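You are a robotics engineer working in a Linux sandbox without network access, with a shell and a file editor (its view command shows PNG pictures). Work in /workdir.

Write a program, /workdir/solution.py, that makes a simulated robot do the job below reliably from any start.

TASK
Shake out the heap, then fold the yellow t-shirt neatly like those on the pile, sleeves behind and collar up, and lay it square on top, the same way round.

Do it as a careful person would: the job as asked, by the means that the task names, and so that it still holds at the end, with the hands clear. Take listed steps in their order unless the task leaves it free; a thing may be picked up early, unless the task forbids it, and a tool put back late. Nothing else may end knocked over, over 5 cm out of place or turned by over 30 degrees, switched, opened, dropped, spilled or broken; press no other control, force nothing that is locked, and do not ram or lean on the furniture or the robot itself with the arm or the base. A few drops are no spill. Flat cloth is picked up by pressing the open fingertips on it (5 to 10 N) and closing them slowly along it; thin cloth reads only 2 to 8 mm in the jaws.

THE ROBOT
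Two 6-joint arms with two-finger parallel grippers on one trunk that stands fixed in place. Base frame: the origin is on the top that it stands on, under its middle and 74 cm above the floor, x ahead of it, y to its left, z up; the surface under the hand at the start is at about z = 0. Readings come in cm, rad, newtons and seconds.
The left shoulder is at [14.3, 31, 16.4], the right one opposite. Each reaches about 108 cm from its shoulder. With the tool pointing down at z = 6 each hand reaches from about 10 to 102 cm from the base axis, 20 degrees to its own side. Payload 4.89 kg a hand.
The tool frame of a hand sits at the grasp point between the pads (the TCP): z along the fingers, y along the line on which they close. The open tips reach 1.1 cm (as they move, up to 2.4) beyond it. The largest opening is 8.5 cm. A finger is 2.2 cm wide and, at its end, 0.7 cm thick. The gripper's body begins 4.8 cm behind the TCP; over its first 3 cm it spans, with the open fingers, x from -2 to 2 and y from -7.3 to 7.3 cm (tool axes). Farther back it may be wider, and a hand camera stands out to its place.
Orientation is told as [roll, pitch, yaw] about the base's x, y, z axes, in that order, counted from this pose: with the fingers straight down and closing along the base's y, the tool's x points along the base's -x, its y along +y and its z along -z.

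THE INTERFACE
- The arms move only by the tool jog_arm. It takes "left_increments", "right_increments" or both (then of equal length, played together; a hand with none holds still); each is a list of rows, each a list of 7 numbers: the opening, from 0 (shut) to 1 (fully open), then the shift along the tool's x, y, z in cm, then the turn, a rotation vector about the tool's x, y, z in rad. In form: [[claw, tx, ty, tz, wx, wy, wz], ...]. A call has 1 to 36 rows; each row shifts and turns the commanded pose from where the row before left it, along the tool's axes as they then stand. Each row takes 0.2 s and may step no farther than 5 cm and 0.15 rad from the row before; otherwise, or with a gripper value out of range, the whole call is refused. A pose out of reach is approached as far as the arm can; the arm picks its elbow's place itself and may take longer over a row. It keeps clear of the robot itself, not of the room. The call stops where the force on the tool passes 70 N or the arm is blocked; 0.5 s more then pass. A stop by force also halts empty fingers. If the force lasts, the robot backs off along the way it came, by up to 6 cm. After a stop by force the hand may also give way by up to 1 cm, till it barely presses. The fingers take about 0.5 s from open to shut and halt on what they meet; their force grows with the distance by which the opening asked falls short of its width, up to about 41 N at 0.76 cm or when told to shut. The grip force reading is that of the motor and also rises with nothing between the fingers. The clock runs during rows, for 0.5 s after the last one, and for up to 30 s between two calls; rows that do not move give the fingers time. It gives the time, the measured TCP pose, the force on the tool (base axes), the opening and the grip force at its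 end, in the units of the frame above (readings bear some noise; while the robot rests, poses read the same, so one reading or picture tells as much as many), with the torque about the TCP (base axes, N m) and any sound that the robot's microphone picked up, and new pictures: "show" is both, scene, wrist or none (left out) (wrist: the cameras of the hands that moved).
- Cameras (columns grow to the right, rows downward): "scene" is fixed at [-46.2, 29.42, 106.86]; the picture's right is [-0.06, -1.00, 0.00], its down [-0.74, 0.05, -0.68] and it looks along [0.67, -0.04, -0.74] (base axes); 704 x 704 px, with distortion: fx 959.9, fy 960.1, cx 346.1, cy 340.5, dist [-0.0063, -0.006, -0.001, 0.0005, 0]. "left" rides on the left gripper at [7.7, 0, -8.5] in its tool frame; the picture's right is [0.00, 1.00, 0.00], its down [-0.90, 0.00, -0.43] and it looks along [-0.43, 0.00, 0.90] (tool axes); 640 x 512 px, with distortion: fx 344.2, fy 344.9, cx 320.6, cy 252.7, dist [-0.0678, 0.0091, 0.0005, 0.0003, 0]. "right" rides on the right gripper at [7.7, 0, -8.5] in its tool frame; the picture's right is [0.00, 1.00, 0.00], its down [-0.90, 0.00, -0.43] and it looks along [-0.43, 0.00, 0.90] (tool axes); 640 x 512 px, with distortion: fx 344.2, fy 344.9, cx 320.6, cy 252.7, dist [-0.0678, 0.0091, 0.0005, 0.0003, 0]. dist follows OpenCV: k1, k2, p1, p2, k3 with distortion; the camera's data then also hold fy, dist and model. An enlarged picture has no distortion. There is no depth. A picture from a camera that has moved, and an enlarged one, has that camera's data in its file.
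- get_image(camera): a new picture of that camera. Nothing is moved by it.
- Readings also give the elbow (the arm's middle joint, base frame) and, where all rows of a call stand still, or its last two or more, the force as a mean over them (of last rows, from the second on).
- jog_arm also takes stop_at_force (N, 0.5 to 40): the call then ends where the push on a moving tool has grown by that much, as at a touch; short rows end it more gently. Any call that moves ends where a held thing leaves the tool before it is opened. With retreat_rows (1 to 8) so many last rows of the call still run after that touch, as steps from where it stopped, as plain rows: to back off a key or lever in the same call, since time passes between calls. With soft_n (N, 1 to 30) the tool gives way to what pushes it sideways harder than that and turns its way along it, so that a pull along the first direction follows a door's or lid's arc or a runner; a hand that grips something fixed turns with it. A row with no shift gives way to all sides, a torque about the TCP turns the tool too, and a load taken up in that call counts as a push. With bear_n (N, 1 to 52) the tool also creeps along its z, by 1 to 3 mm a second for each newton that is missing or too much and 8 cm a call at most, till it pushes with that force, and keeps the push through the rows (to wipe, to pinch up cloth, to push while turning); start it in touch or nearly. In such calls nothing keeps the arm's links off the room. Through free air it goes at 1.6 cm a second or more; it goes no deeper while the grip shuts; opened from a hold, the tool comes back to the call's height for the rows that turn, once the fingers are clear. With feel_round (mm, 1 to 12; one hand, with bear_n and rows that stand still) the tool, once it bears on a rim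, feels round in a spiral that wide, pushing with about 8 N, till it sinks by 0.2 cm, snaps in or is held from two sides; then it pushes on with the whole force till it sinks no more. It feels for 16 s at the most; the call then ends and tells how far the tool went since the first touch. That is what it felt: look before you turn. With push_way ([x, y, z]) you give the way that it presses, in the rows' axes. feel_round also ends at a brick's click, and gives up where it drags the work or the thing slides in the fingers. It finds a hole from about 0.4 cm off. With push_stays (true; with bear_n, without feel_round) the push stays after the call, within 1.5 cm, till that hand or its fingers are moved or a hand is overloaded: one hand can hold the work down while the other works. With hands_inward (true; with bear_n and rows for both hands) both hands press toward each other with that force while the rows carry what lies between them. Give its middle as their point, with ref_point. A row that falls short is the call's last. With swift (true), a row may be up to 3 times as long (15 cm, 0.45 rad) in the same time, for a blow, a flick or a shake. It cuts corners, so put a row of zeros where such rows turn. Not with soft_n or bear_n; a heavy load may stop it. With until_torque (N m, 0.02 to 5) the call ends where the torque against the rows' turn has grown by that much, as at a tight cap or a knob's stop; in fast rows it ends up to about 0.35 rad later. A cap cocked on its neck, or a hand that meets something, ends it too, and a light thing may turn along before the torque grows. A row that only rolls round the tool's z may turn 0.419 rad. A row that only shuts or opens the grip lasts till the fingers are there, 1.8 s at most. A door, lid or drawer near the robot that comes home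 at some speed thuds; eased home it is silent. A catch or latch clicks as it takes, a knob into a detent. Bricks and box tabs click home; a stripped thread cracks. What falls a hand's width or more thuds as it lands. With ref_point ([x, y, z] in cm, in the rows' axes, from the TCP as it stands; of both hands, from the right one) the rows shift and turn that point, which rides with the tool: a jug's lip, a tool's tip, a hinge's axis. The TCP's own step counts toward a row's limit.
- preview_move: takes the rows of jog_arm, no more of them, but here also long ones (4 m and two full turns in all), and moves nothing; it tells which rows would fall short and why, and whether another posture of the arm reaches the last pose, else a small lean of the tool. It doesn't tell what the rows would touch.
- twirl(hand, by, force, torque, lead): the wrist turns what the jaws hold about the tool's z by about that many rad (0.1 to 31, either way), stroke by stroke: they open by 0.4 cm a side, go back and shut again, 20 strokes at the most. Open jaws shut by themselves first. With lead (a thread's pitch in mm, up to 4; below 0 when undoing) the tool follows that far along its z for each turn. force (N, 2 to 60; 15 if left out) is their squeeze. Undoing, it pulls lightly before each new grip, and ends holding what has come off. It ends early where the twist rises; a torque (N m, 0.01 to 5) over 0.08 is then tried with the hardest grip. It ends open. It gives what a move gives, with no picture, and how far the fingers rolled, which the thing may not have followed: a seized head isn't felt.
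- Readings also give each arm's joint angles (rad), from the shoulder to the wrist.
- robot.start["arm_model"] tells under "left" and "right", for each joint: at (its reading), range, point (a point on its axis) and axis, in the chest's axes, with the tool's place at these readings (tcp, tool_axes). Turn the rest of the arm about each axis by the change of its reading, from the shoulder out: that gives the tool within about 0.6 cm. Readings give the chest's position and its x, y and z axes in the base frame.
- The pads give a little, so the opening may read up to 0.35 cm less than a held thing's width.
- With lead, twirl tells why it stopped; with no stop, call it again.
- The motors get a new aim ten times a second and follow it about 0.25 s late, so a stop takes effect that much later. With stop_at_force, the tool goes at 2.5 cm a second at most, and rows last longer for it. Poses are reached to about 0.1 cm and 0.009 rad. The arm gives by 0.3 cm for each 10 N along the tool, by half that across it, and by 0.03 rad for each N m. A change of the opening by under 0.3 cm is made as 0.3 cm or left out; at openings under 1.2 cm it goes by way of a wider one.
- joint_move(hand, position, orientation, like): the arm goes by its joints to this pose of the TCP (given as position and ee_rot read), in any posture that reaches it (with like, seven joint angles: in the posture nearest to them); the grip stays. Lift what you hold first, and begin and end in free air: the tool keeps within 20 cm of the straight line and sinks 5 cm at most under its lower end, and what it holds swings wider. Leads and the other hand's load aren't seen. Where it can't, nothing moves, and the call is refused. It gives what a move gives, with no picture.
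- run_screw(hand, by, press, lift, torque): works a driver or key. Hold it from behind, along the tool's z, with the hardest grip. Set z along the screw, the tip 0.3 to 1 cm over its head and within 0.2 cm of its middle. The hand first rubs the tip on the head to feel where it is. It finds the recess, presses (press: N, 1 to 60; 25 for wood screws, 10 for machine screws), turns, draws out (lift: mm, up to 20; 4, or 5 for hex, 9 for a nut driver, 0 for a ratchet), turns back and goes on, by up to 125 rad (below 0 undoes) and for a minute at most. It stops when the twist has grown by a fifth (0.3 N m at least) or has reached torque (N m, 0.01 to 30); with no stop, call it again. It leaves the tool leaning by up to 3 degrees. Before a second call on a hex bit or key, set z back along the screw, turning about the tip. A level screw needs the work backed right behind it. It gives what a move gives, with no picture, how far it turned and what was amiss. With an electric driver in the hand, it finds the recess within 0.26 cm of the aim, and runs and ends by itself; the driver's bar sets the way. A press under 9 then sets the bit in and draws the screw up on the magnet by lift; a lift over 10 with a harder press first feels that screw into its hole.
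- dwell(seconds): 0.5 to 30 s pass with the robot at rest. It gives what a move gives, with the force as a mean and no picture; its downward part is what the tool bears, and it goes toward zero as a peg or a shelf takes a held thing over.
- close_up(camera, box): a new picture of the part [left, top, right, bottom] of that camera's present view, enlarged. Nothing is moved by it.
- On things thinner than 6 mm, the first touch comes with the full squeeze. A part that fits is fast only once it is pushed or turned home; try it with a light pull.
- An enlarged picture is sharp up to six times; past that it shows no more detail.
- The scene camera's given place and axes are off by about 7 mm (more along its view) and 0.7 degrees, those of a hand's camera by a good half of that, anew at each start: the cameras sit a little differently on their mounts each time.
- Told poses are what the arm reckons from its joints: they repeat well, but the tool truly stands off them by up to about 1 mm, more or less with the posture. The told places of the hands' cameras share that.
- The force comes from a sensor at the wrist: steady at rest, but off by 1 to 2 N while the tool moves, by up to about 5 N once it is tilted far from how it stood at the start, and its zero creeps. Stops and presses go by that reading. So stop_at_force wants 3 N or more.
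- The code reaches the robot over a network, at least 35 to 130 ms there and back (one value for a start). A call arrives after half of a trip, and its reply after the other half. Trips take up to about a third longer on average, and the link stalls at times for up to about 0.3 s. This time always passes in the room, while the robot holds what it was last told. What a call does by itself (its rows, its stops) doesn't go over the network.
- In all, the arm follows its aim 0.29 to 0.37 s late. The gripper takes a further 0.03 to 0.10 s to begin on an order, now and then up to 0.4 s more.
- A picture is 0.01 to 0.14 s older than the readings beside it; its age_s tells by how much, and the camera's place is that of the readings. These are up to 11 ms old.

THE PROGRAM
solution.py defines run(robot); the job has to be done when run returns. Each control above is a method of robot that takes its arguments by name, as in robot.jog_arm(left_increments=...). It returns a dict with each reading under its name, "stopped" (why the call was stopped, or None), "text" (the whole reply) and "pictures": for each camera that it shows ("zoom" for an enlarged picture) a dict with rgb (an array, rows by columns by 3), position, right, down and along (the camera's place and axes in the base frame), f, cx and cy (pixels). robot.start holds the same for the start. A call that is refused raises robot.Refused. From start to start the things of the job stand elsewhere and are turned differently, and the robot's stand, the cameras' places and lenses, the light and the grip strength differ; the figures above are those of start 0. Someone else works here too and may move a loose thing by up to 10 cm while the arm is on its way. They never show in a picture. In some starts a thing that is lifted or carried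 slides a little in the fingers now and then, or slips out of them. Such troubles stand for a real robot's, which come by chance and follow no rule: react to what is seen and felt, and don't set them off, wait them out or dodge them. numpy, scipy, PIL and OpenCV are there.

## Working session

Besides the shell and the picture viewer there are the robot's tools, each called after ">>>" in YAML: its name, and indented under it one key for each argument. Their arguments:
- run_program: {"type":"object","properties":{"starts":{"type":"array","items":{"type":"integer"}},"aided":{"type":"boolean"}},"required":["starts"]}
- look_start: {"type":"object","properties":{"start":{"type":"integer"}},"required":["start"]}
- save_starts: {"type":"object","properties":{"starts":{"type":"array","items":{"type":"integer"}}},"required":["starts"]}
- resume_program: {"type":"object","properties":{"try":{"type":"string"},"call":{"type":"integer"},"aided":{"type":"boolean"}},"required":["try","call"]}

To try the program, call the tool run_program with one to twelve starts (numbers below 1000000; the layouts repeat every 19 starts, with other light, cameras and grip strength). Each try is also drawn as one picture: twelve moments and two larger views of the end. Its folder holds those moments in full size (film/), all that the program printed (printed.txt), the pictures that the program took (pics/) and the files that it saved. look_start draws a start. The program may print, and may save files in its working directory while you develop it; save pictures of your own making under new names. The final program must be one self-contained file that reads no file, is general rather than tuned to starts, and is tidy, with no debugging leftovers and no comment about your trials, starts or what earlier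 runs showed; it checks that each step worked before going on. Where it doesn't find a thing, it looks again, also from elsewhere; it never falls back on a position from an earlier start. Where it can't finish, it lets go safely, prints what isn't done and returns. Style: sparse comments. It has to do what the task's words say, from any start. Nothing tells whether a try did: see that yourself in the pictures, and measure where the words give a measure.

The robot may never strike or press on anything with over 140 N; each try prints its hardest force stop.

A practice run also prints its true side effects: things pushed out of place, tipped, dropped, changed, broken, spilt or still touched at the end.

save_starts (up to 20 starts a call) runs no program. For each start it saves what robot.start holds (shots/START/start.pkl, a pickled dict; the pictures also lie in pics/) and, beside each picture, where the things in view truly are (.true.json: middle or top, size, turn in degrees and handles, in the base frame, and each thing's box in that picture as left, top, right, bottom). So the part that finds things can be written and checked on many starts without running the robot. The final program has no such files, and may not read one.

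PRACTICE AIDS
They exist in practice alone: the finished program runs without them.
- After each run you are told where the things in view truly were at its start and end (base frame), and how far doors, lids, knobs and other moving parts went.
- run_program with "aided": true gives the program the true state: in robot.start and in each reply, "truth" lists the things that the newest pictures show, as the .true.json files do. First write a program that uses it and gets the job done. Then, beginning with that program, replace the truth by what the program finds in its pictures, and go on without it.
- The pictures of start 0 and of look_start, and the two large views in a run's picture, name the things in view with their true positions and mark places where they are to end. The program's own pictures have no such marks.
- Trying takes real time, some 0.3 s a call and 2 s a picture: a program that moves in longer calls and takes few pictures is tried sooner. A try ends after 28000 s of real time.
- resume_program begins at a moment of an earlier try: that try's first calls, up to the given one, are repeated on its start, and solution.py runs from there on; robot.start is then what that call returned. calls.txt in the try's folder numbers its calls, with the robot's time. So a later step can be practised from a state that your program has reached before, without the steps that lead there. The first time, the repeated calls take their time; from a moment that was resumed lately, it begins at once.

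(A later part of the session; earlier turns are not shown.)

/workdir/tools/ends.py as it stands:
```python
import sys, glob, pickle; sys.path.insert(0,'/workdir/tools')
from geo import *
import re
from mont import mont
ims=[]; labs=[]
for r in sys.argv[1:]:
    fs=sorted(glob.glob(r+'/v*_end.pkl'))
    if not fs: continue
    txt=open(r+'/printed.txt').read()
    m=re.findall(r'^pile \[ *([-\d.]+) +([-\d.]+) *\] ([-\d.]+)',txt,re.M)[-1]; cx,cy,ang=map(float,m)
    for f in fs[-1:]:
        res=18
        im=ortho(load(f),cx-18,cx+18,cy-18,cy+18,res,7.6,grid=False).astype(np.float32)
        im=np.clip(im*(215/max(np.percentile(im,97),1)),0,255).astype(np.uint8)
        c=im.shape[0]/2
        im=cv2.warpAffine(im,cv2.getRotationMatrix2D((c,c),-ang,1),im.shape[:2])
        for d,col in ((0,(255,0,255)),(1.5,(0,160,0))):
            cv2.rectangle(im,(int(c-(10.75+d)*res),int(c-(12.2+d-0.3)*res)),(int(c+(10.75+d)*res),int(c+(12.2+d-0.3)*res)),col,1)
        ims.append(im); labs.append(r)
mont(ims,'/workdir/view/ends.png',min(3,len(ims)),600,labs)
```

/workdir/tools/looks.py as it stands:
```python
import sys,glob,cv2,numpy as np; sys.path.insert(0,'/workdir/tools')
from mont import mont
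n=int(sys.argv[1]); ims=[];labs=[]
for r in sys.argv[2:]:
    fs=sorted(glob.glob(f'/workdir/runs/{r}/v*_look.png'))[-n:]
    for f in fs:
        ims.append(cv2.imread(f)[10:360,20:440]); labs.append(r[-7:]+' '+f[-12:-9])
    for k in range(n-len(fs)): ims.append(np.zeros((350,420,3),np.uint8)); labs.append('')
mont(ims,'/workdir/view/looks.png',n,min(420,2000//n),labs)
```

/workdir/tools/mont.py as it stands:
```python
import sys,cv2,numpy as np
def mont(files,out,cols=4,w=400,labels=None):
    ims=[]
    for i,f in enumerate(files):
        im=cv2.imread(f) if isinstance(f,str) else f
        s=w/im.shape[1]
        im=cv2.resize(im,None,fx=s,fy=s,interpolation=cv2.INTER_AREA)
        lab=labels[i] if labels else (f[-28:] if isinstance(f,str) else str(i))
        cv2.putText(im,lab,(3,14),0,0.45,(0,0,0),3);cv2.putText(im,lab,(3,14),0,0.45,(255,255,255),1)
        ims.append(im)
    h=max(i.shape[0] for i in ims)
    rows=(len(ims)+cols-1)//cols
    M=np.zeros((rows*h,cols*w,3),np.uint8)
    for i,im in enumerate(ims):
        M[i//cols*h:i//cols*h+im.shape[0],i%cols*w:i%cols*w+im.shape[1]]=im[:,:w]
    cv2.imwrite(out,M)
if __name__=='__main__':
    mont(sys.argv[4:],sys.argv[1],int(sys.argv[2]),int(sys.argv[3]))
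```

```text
[3635|280] carried l[17.3, -12.5, 10.8] F[-0.2, 0.3, 1.2] w0.41 r[14.2, -27.0, 11.1] F[-0.4, -0.5, 0.4] w0.67
    choose: room 4.3 cost 0.0
  v14_end area 540
    truth H [[34.1, -17.8, 6.7], [29.6, -34.0, 6.4]] S [[22.8, -27.3, 6.7], [31.0, -25.3, 6.8]] N [38.2, -26.3, 4.3] open 0.33 top 10.2
    edges off (rear, right / front, left) [[-0.6, -1.2], [2.2, 0.9]] fill 0.88
The yellow shirt lies folded on the pile.

start 51: the program ran to its end; ended at 185 s after 80 calls; force stops 0; side effects: none; picture: runs/025_start51/film.png
truly, at the start (base frame, cm): yellow t-shirt middle [27.3, 17.5, 3.5], its own corners (two of the hem, then the upper outer ends) [[19.2, 17.4, 0.2], [26.7, 19.7, 0.1], [29.5, 7.7, 0.1], [20.8, 24.4, 0.3]], the middle of its top edge [36.9, 12.8, 0.2], 18% lying open; folded blue t-shirt middle [31.5, -23.2, 5.2], turned -86.0 degrees; folded red t-shirt middle [32.2, -23.5, 3.1], turned -85.0 degrees; folded grey t-shirt middle [32.7, -23.0, 1.0], turned -88.0 degrees
truly, at the end (base frame, cm): yellow t-shirt middle [31.0, -23.8, 7.5], its own corners (two of the hem, then the upper outer ends) [[39.2, -19.7, 7.3], [40.2, -35.0, 5.6], [32.8, -18.5, 9.3], [37.1, -17.4, 7.7]], the middle of its top edge [45.3, -24.5, 5.7], 29% lying open; folded blue t-shirt middle [31.5, -23.2, 5.2], turned -86.0 degrees; folded red t-shirt middle [32.2, -23.5, 3.1], turned -85.0 degrees; folded grey t-shirt middle [32.7, -23.0, 1.0], turned -88.0 degrees
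47.7 [12. 19.] -1.3
    choose: room 1.7 cost 2.7
    left [26.5 36.7] [ 0. 15. -1.] [36. 12.  7.]
    right [55.7 32.7] [  0. -21.  19.] [ 38. -28.   2.]
[1966|127] pinched l[26.7, 34.6, 2.9] F[1.1, 1.8, 8.9] w0.39 r[55.2, 30.7, 2.8] F[0.0, 2.9, 9.4] w0.31
[2014|130] carried l[26.6, 19.8, 4.8] F[1.4, 0.6, -1.5] w0.39 r[54.6, 22.0, 3.6] F[-1.0, -0.9, 1.6] w0.31
  v08_look area 753
    truth H [[58.4, 19.6, 1.7], [58.6, 13.8, 2.6]] S [[25.5, 24.6, 0.8], [22.2, 24.5, 2.5]] N [12.4, 18.7, 0.2] open 0.45 top 5.7
    side 1 edge [8.5 8.6 8.5 8.4 8.5 8.5 8.6 8.5 8.8 8.7 8.6 8.1 7.9] max 8.8 hem 47.8 [11.9 19. ] -1.4
    choose: room 1.9 cost 4.5
    choose: room 1.7 cost 1.9
[2093|144] pinched l[55.6, 24.1, 3.0] F[-1.4, 1.8, 9.7] w0.31 r[55.4, 12.3, 3.0] F[-2.3, -2.9, 9.9] w0.31
[2141|148] carried l[25.1, 25.0, 6.5] F[0.8, 0.2, 1.2] w0.28 r[23.6, 12.4, 6.4] F[0.2, -0.6, 0.3] w0.28
  v09_look area 370
    truth H [[26.9, 21.4, 5.2], [25.4, 18.1, 4.7]] S [[25.5, 24.7, 0.7], [21.4, 24.3, 1.8]] N [12.5, 18.5, 0.2] open 0.23 top 6.2
    packet a [ 0.7 23.2] b [-8.4  8.7] nose [np.float64(22.6), np.float64(23.2)] hem 45.3 station 43.6
    choose: room 12.6 cost 0.0
  v10_pile area 434
    truth H [[26.9, 21.4, 5.2], [25.4, 18.1, 4.7]] S [[25.5, 24.7, 0.7], [21.4, 24.3, 1.8]] N [12.5, 18.5, 0.2] open 0.23 top 6.2
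pile [ 31.7 -23.8] 3.7 [23.6 21.   5.7]
    choose: room 2.0 cost 1.2
    place [array([-10., -15., -85.]), array([18., -1., 94.])]
[2335|166] pinched l[32.3, 25.8, 3.6] F[2.4, 0.2, 9.0] w0.48 r[32.5, 11.4, 3.4] F[2.0, -0.6, 8.7] w0.64
    truth H [[43.5, -18.8, 6.4], [44.8, -30.3, 5.4]] S [[48.1, -17.1, 14.4], [45.4, -16.4, 9.3]] N [50.3, -23.6, 1.7] open 0.1 top 28.3 box [[40.7, -30.8, 6.9], [49.3, -31.0, 10.3], [49.6, -14.1, 5.1], [41.0, -14.2, 8.0]]
[2549|177] carried l[22.0, -16.4, 11.1] F[1.1, -0.2, 0.8] w0.48 r[23.3, -31.6, 11.2] F[1.1, 1.4, 1.1] w0.64
    choose: room 10.9 cost 0.0
  v11_end area 484
    truth H [[39.2, -19.7, 7.3], [40.2, -35.0, 5.6]] S [[32.8, -18.5, 9.3], [37.1, -17.4, 7.7]] N [45.3, -24.5, 5.7] open 0.29 top 10.4 box [[20.7, -32.9, 9.5], [44.0, -32.5, 7.3], [44.3, -15.8, 8.2], [20.0, -14.8, 7.4]]
    edges off (rear, right / front, left) [[-0.6, -1.0], [2.9, -1.5]] fill 0.87
Trying again: the shirt does not lie square on the pile
[2594|185] trouble l[32.0, 32.0, 58.1] F[0.7, 0.3, 0.0] w4.28 r[37.5, -23.8, 41.2] F[-0.5, 0.0, -0.1] w8.48
Not done: the shirt is not folded on the pile, because the shirt does not lie square on the pile

start 55: the program ran to its end; ended at 258 s after 102 calls; force stops 0; side effects: none; picture: runs/025_start55/film.png
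truly, at the start (base frame, cm): yellow t-shirt middle [31.5, 23.7, 3.5], its own corners (two of the hem, then the upper outer ends) [[23.6, 22.3, 0.2], [30.6, 25.8, 0.1], [35.3, 14.4, 0.1], [24.0, 29.5, 0.3]], the middle of its top edge [41.7, 20.6, 0.2], 17% lying open
truly, at the end (base frame, cm): yellow t-shirt middle [14.7, -21.7, 7.5], its own corners (two of the hem, then the upper outer ends) [[26.1, -15.6, 6.4], [23.4, -29.2, 6.9], [17.4, -21.3, 7.2], [19.2, -15.1, 7.1]], the middle of its top edge [28.3, -24.5, 5.6], 31% lying open; folded blue t-shirt middle [15.7, -21.4, 5.2], turned -99.0 degrees; folded red t-shirt middle [15.8, -22.7, 3.1], turned -98.0 degrees; folded grey t-shirt middle [16.4, -22.4, 1.0], turned -100.0 degrees
85
    truth H [[58.3, 33.0, 0.7], [57.6, 14.6, 2.4]] S [[25.9, 20.9, 1.5], [23.3, 32.8, 0.1]] N [11.7, 19.1, 0.2] open 0.67 top 5.1
    side -1 edge [9.  9.3 9.3 9.2 9.3 9.2 9.  9.  9.  9.1 9.1 9.  8.8] max 9.4 hem 47.8 [10.4 18.9] -1.4
    choose: room 1.2 cost 3.0
    left [25.5 37.3] [-0. 15. -1.] [36. 12.  7.]
    right [54.7 32.5] [  0. -15.  19.] [ 36. -24.   6.]
[2690|193] pinched l[25.7, 35.3, 2.8] F[0.2, -0.9, 7.6] w0.58 r[54.6, 30.5, 2.8] F[1.3, 2.6, 9.4] w0.35
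[2722|197] carried l[25.6, 19.1, 4.8] F[-1.2, 2.0, 0.9] w0.51 r[53.7, 22.1, 3.6] F[1.6, 1.0, 0.3] w0.35
  v10_look area 811
    truth H [[57.2, 19.9, 0.8], [57.6, 14.7, 2.4]] S [[25.9, 20.8, 1.2], [22.8, 23.6, 2.2]] N [11.6, 19.0, 0.2] open 0.47 top 4.7
    side 1 edge [8.5 8.4 8.4 8.4 8.4 8.5 8.5 8.6 8.7 8.7 8.8 9.  9.3] max 9.3 hem 47.8 [10.4 18.8] -1.3
    choose: room 2.0 cost 3.0
    choose: room 1.9 cost 1.3
[2852|216] pinched l[54.7, 25.4, 2.9] F[-1.2, -0.5, 10.4] w0.29 r[54.2, 11.2, 3.0] F[-2.0, -0.5, 10.5] w0.61
[2908|220] carried l[23.0, 25.4, 6.6] F[0.2, -0.9, 0.4] w0.29 r[21.5, 10.6, 6.2] F[1.0, 0.6, 0.1] w0.51
  v11_look area 383
    truth H [[25.0, 20.3, 4.8], [25.3, 14.6, 5.3]] S [[25.9, 20.6, 1.1], [22.8, 23.5, 1.6]] N [11.7, 19.2, 0.2] open 0.23 top 5.9
    packet a [ 0.5 22.6] b [-9.7  8.5] nose [np.float64(22.5), np.float64(22.5)] hem 45.9 station 44.2
    choose: room 3.9 cost 0.0
  v12_pile area 434
    truth H [[25.0, 20.3, 4.8], [25.3, 14.6, 5.3]] S [[25.9, 20.6, 1.1], [22.8, 23.5, 1.6]] N [11.7, 19.2, 0.2] open 0.23 top 5.9
pile [ 15.4 -21.3] -9.2 [23.6 21.2  6.4]
    choose: room 1.8 cost 2.1
    place [array([ -7., -17., -98.]), array([-31.,  17.,  76.])]
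[3037|239] pinched l[30.4, 25.2, 3.4] F[1.3, -0.1, 7.9] w0.8 r[30.3, 10.6, 3.4] F[2.7, -0.8, 9.4] w0.64
    truth H [[29.1, -17.6, 5.2], [28.3, -29.4, 6.6]] S [[31.2, -23.3, 14.6], [30.3, -17.3, 12.9]] N [32.8, -25.8, 3.3] open 0.09 top 28.9 box [[23.9, -31.9, 7.1], [31.5, -34.9, 6.6], [35.5, -15.9, 4.4], [27.0, -14.4, 8.0]]
[3157|250] carried l[7.3, -12.3, 11.8] F[0.7, -2.0, 1.0] w0.45 r[3.5, -26.3, 11.6] F[0.2, 1.9, -0.7] w0.48
    choose: room 3.2 cost 1.0
  v13_end area 519
    truth H [[26.1, -15.6, 6.4], [23.4, -29.2, 6.9]] S [[17.4, -21.3, 7.2], [19.2, -15.1, 7.1]] N [28.3, -24.5, 5.6] open 0.31 top 9.9 box [[2.3, -29.9, 7.3], [24.5, -33.8, 6.4], [29.0, -14.1, 7.0], [5.0, -10.7, 8.9]]
    edges off (rear, right / front, left) [[-0.8, -1.2], [1.1, -0.1]] fill 0.91
The yellow shirt lies folded on the pile.
```

```bash
cd /workdir && python tools/ends.py runs/025_* && python - <<'EOF'
import sys,glob,cv2; sys.path.insert(0,'/workdir/tools')
from mont import mont
ims=[];labs=[]
for r in sorted(glob.glob('/workdir/runs/025_*')):
    fs=sorted(glob.glob(r+'/v*_look.png'))
    f=fs[1]; ims.append(cv2.imread(f)[10:360,20:440]); labs.append(r[-7:]+' '+f[-12:-9])
mont(ims,'/workdir/view/m.png',4,480,labs)
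EOF
grep -H "neck fits\|flat?" runs/025_*/printed.txt | sed 's/runs.025_//; s/.printed.txt//' | cut -c1-200
```

```text
start38:    neck fits [0.34, 0.79, 0.2]
start38:    neck fits [0.34, 1.01, 0.89]
start38:    flat? widths [31.4 30.7 30.8 30.6 30.2] middles [-0.1  0.  -0.1  0.1  0.4] collar 0.55 hem [45.5 47.2] sleeves -19.3 21.0 [12.6 23.7] -2.1
start38:    neck fits [0.74, 1.02, 0.76]
start38:    neck fits [0.77, 1.0, 1.0]
start39:    neck fits [0.32, 0.84, 0.22]
start39:    neck fits [0.26, 0.91, 0.9]
start39:    flat? widths [32.6 32.7 32.7 32.7 32.6] middles [ 0.2  0.1  0.  -0.1 -0.3] collar 0.45 hem [45.7 46.4] sleeves -19.8 21.2 [13.1 18.7] -3.1
start40:    neck fits [0.5, 0.7, 0.27]
start40:    neck fits [0.58, 1.0, 0.98]
start40:    neck fits [0.77, 0.67, 0.74]
start40:    neck fits [0.82, 0.86, 0.82]
start41:    neck fits [0.49, 0.66, 0.24]
start41:    neck fits [0.43, 0.29, 0.69]
start41:    flat? widths [32.4 32.2 32.4 32.4 32.4] middles [ 0.2  0.1  0.  -0.1 -0.4] collar 0.55 hem [46.9 47.9] sleeves -19.0 26.6 [10.6 18.1] -1.9
start42:    neck fits [0.32, 0.68, 0.19]
start42:    neck fits [0.36, 0.93, 0.91]
start42:    flat? widths [33.  33.  32.9 33.  33. ] middles [ 0.2  0.1 -0.  -0.1 -0.2] collar 0.42 hem [47.2 48. ] sleeves -22.0 23.0 [10.5 18. ] -2.4
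start43:    neck fits [0.41, 0.69, 0.26]
start43:    neck fits [0.28, 0.97, 0.94]
start43:    flat? widths [33.7 33.5 33.5 33.6 33.7] middles [ 0.2  0.1  0.  -0.1 -0.2] collar 0.44 hem [47.8 48.1] sleeves -18.5 24.4 [10.5 23.7] -1.7
start44:    neck fits [0.59, 0.68, 0.24]
start44:    neck fits [1.19, 0.86, 0.89]
start44:    neck fits [0.49, 0.81, 1.0]
start44:    neck fits [0.72, 0.93, 0.82]
start44:    neck fits [0.43, 0.76, 0.84]
start44:    neck fits [0.62, 0.75, 0.83]
start44:    neck fits [0.45, 0.81, 0.84]
start45:    neck fits [0.39, 0.71, 0.33]
start45:    neck fits [0.31, 0.95, 0.97]
start45:    flat? widths [33.3 33.5 33.3 33.3 33.5] middles [ 0.1  0.  -0.   0.  -0. ] collar 0.35 hem [46.7 47.4] sleeves -20.9 17.8 [11.2 17.8] -0.5
start46:    neck fits [0.41, 0.7, 0.23]
start46:    neck fits [0.24, 1.03, 0.93]
start46:    flat? widths [33.5 33.3 33.2 33.4 33.9] middles [ 0.3  0.2  0.  -0.1 -0.1] collar 0.29 hem [47.1 47.9] sleeves -21.0 19.0 [10.9 19. ] -2.5
start48:    neck fits [0.88, 0.94, 0.82]
start48:    neck fits [0.21, 1.15, 0.96]
start48:    neck fits [1.13, 0.87, 0.93]
start48:    neck fits [0.43, 0.9, 0.77]
start48:    neck fits [0.36, 1.01, 0.93]
start48:    flat? widths [32.3 32.7 32.8 33.7 34.5] middles [-0.6 -0.4 -0.   0.4  0.9] collar 0.28 hem [47.  48.4] sleeves -23.7 22.9 [11.4 18. ] -0.9
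start51:    neck fits [0.5, 0.71, 0.26]
start51:    neck fits [0.39, 0.88, 0.35]
start51:    flat? widths [32.7 32.8 32.8 32.7 32.7] middles [ 0.3  0.1  0.  -0.1 -0.4] collar 0.41 hem [46.2 46.8] sleeves -25.5 19.5 [11.7 19.1] -1.3
start55:    neck fits [0.82, 0.7, 0.33]
start55:    neck fits [1.25, 1.27, 0.83]
start55:    neck fits [0.61, 0.42, 0.29]
start55:    neck fits [0.35, 1.0, 0.49]
start55:    flat? widths [32.7 32.3 32.2 32.  32.5] middles [ 0.4  0.1  0.  -0.1 -0.4] collar 0.47 hem [46.6 48.2] sleeves -24.2 19.9 [10.2 19.1] -1.6
```

View /workdir/view/ends.png

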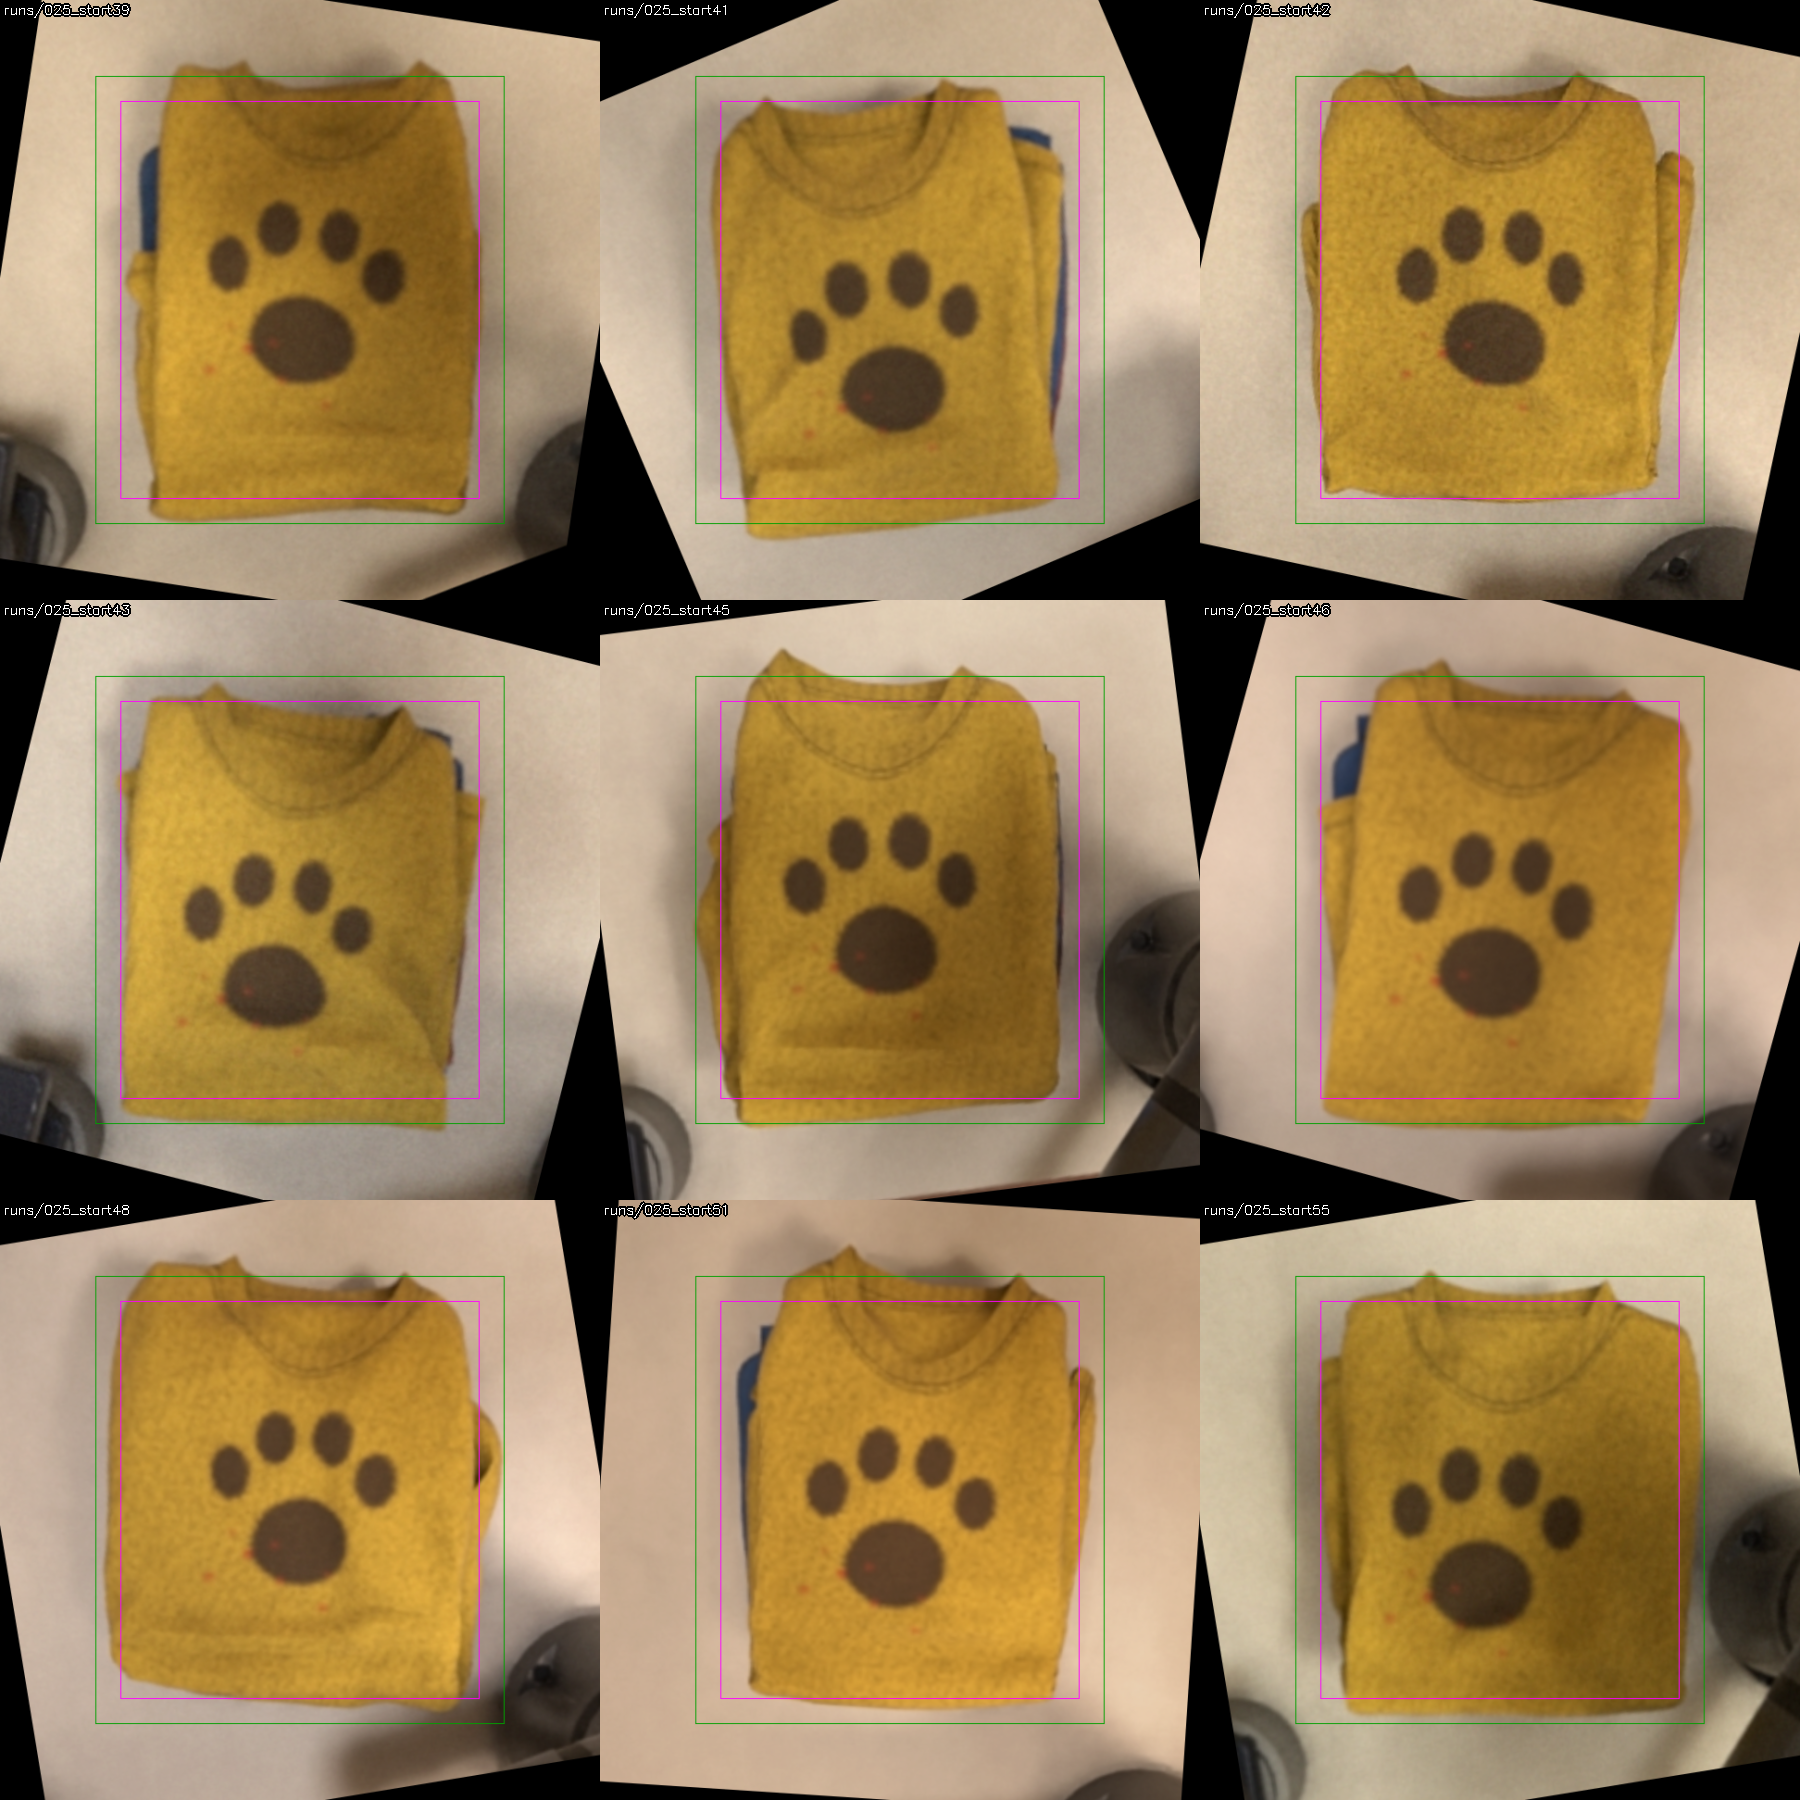

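View /workdir/view/m.png

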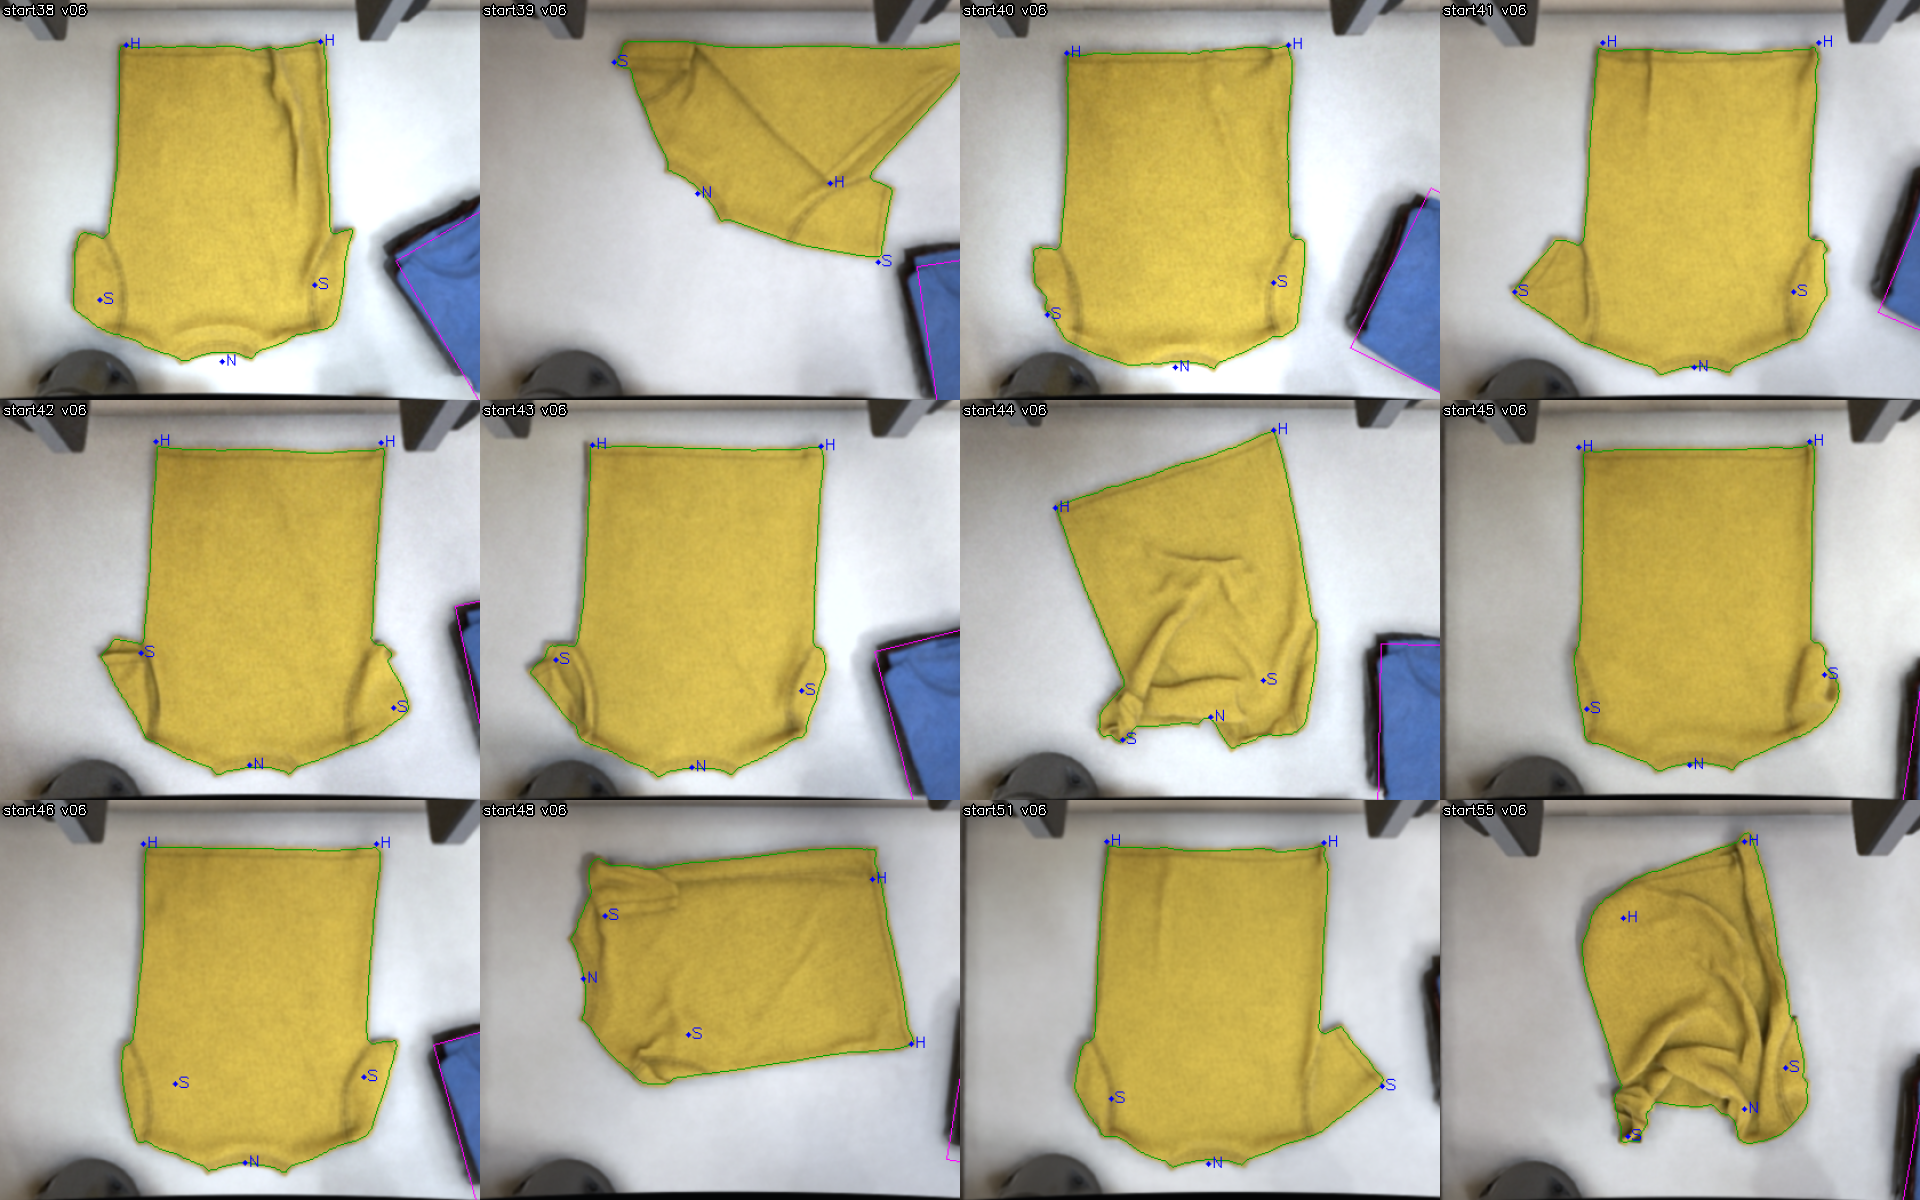

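```bash
cd /workdir && ls runs/025_start46/film runs/025_start46/pics | head -50; python tools/looks.py 4 025_start39 025_start41 025_start42 025_start45 025_start48
```

```text
runs/025_start46/film:
00_0s.png
01_10s.png
02_23s.png
03_42s.png
04_60s.png
05_72s.png
06_90s.png
07_107s.png
08_125s.png
09_156s.png
10_177s.png
11_194s.png

runs/025_start46/pics:
000_left.json
000_left.png
000_right.json
000_right.png
000_scene.json
000_scene.png
002_left.json
002_left.png
004_right.json
004_right.png
007_right.json
007_right.png
010_left.json
010_left.png
023_left.json
023_left.png
034_right.json
034_right.png
048_left.json
048_left.png
060_left.json
060_left.png
069_left.json
069_left.png
078_left.json
078_left.png
087_left.json
087_left.png
090_right.json
090_right.png
097_left.json
097_left.png
104_right.json
104_right.png
```

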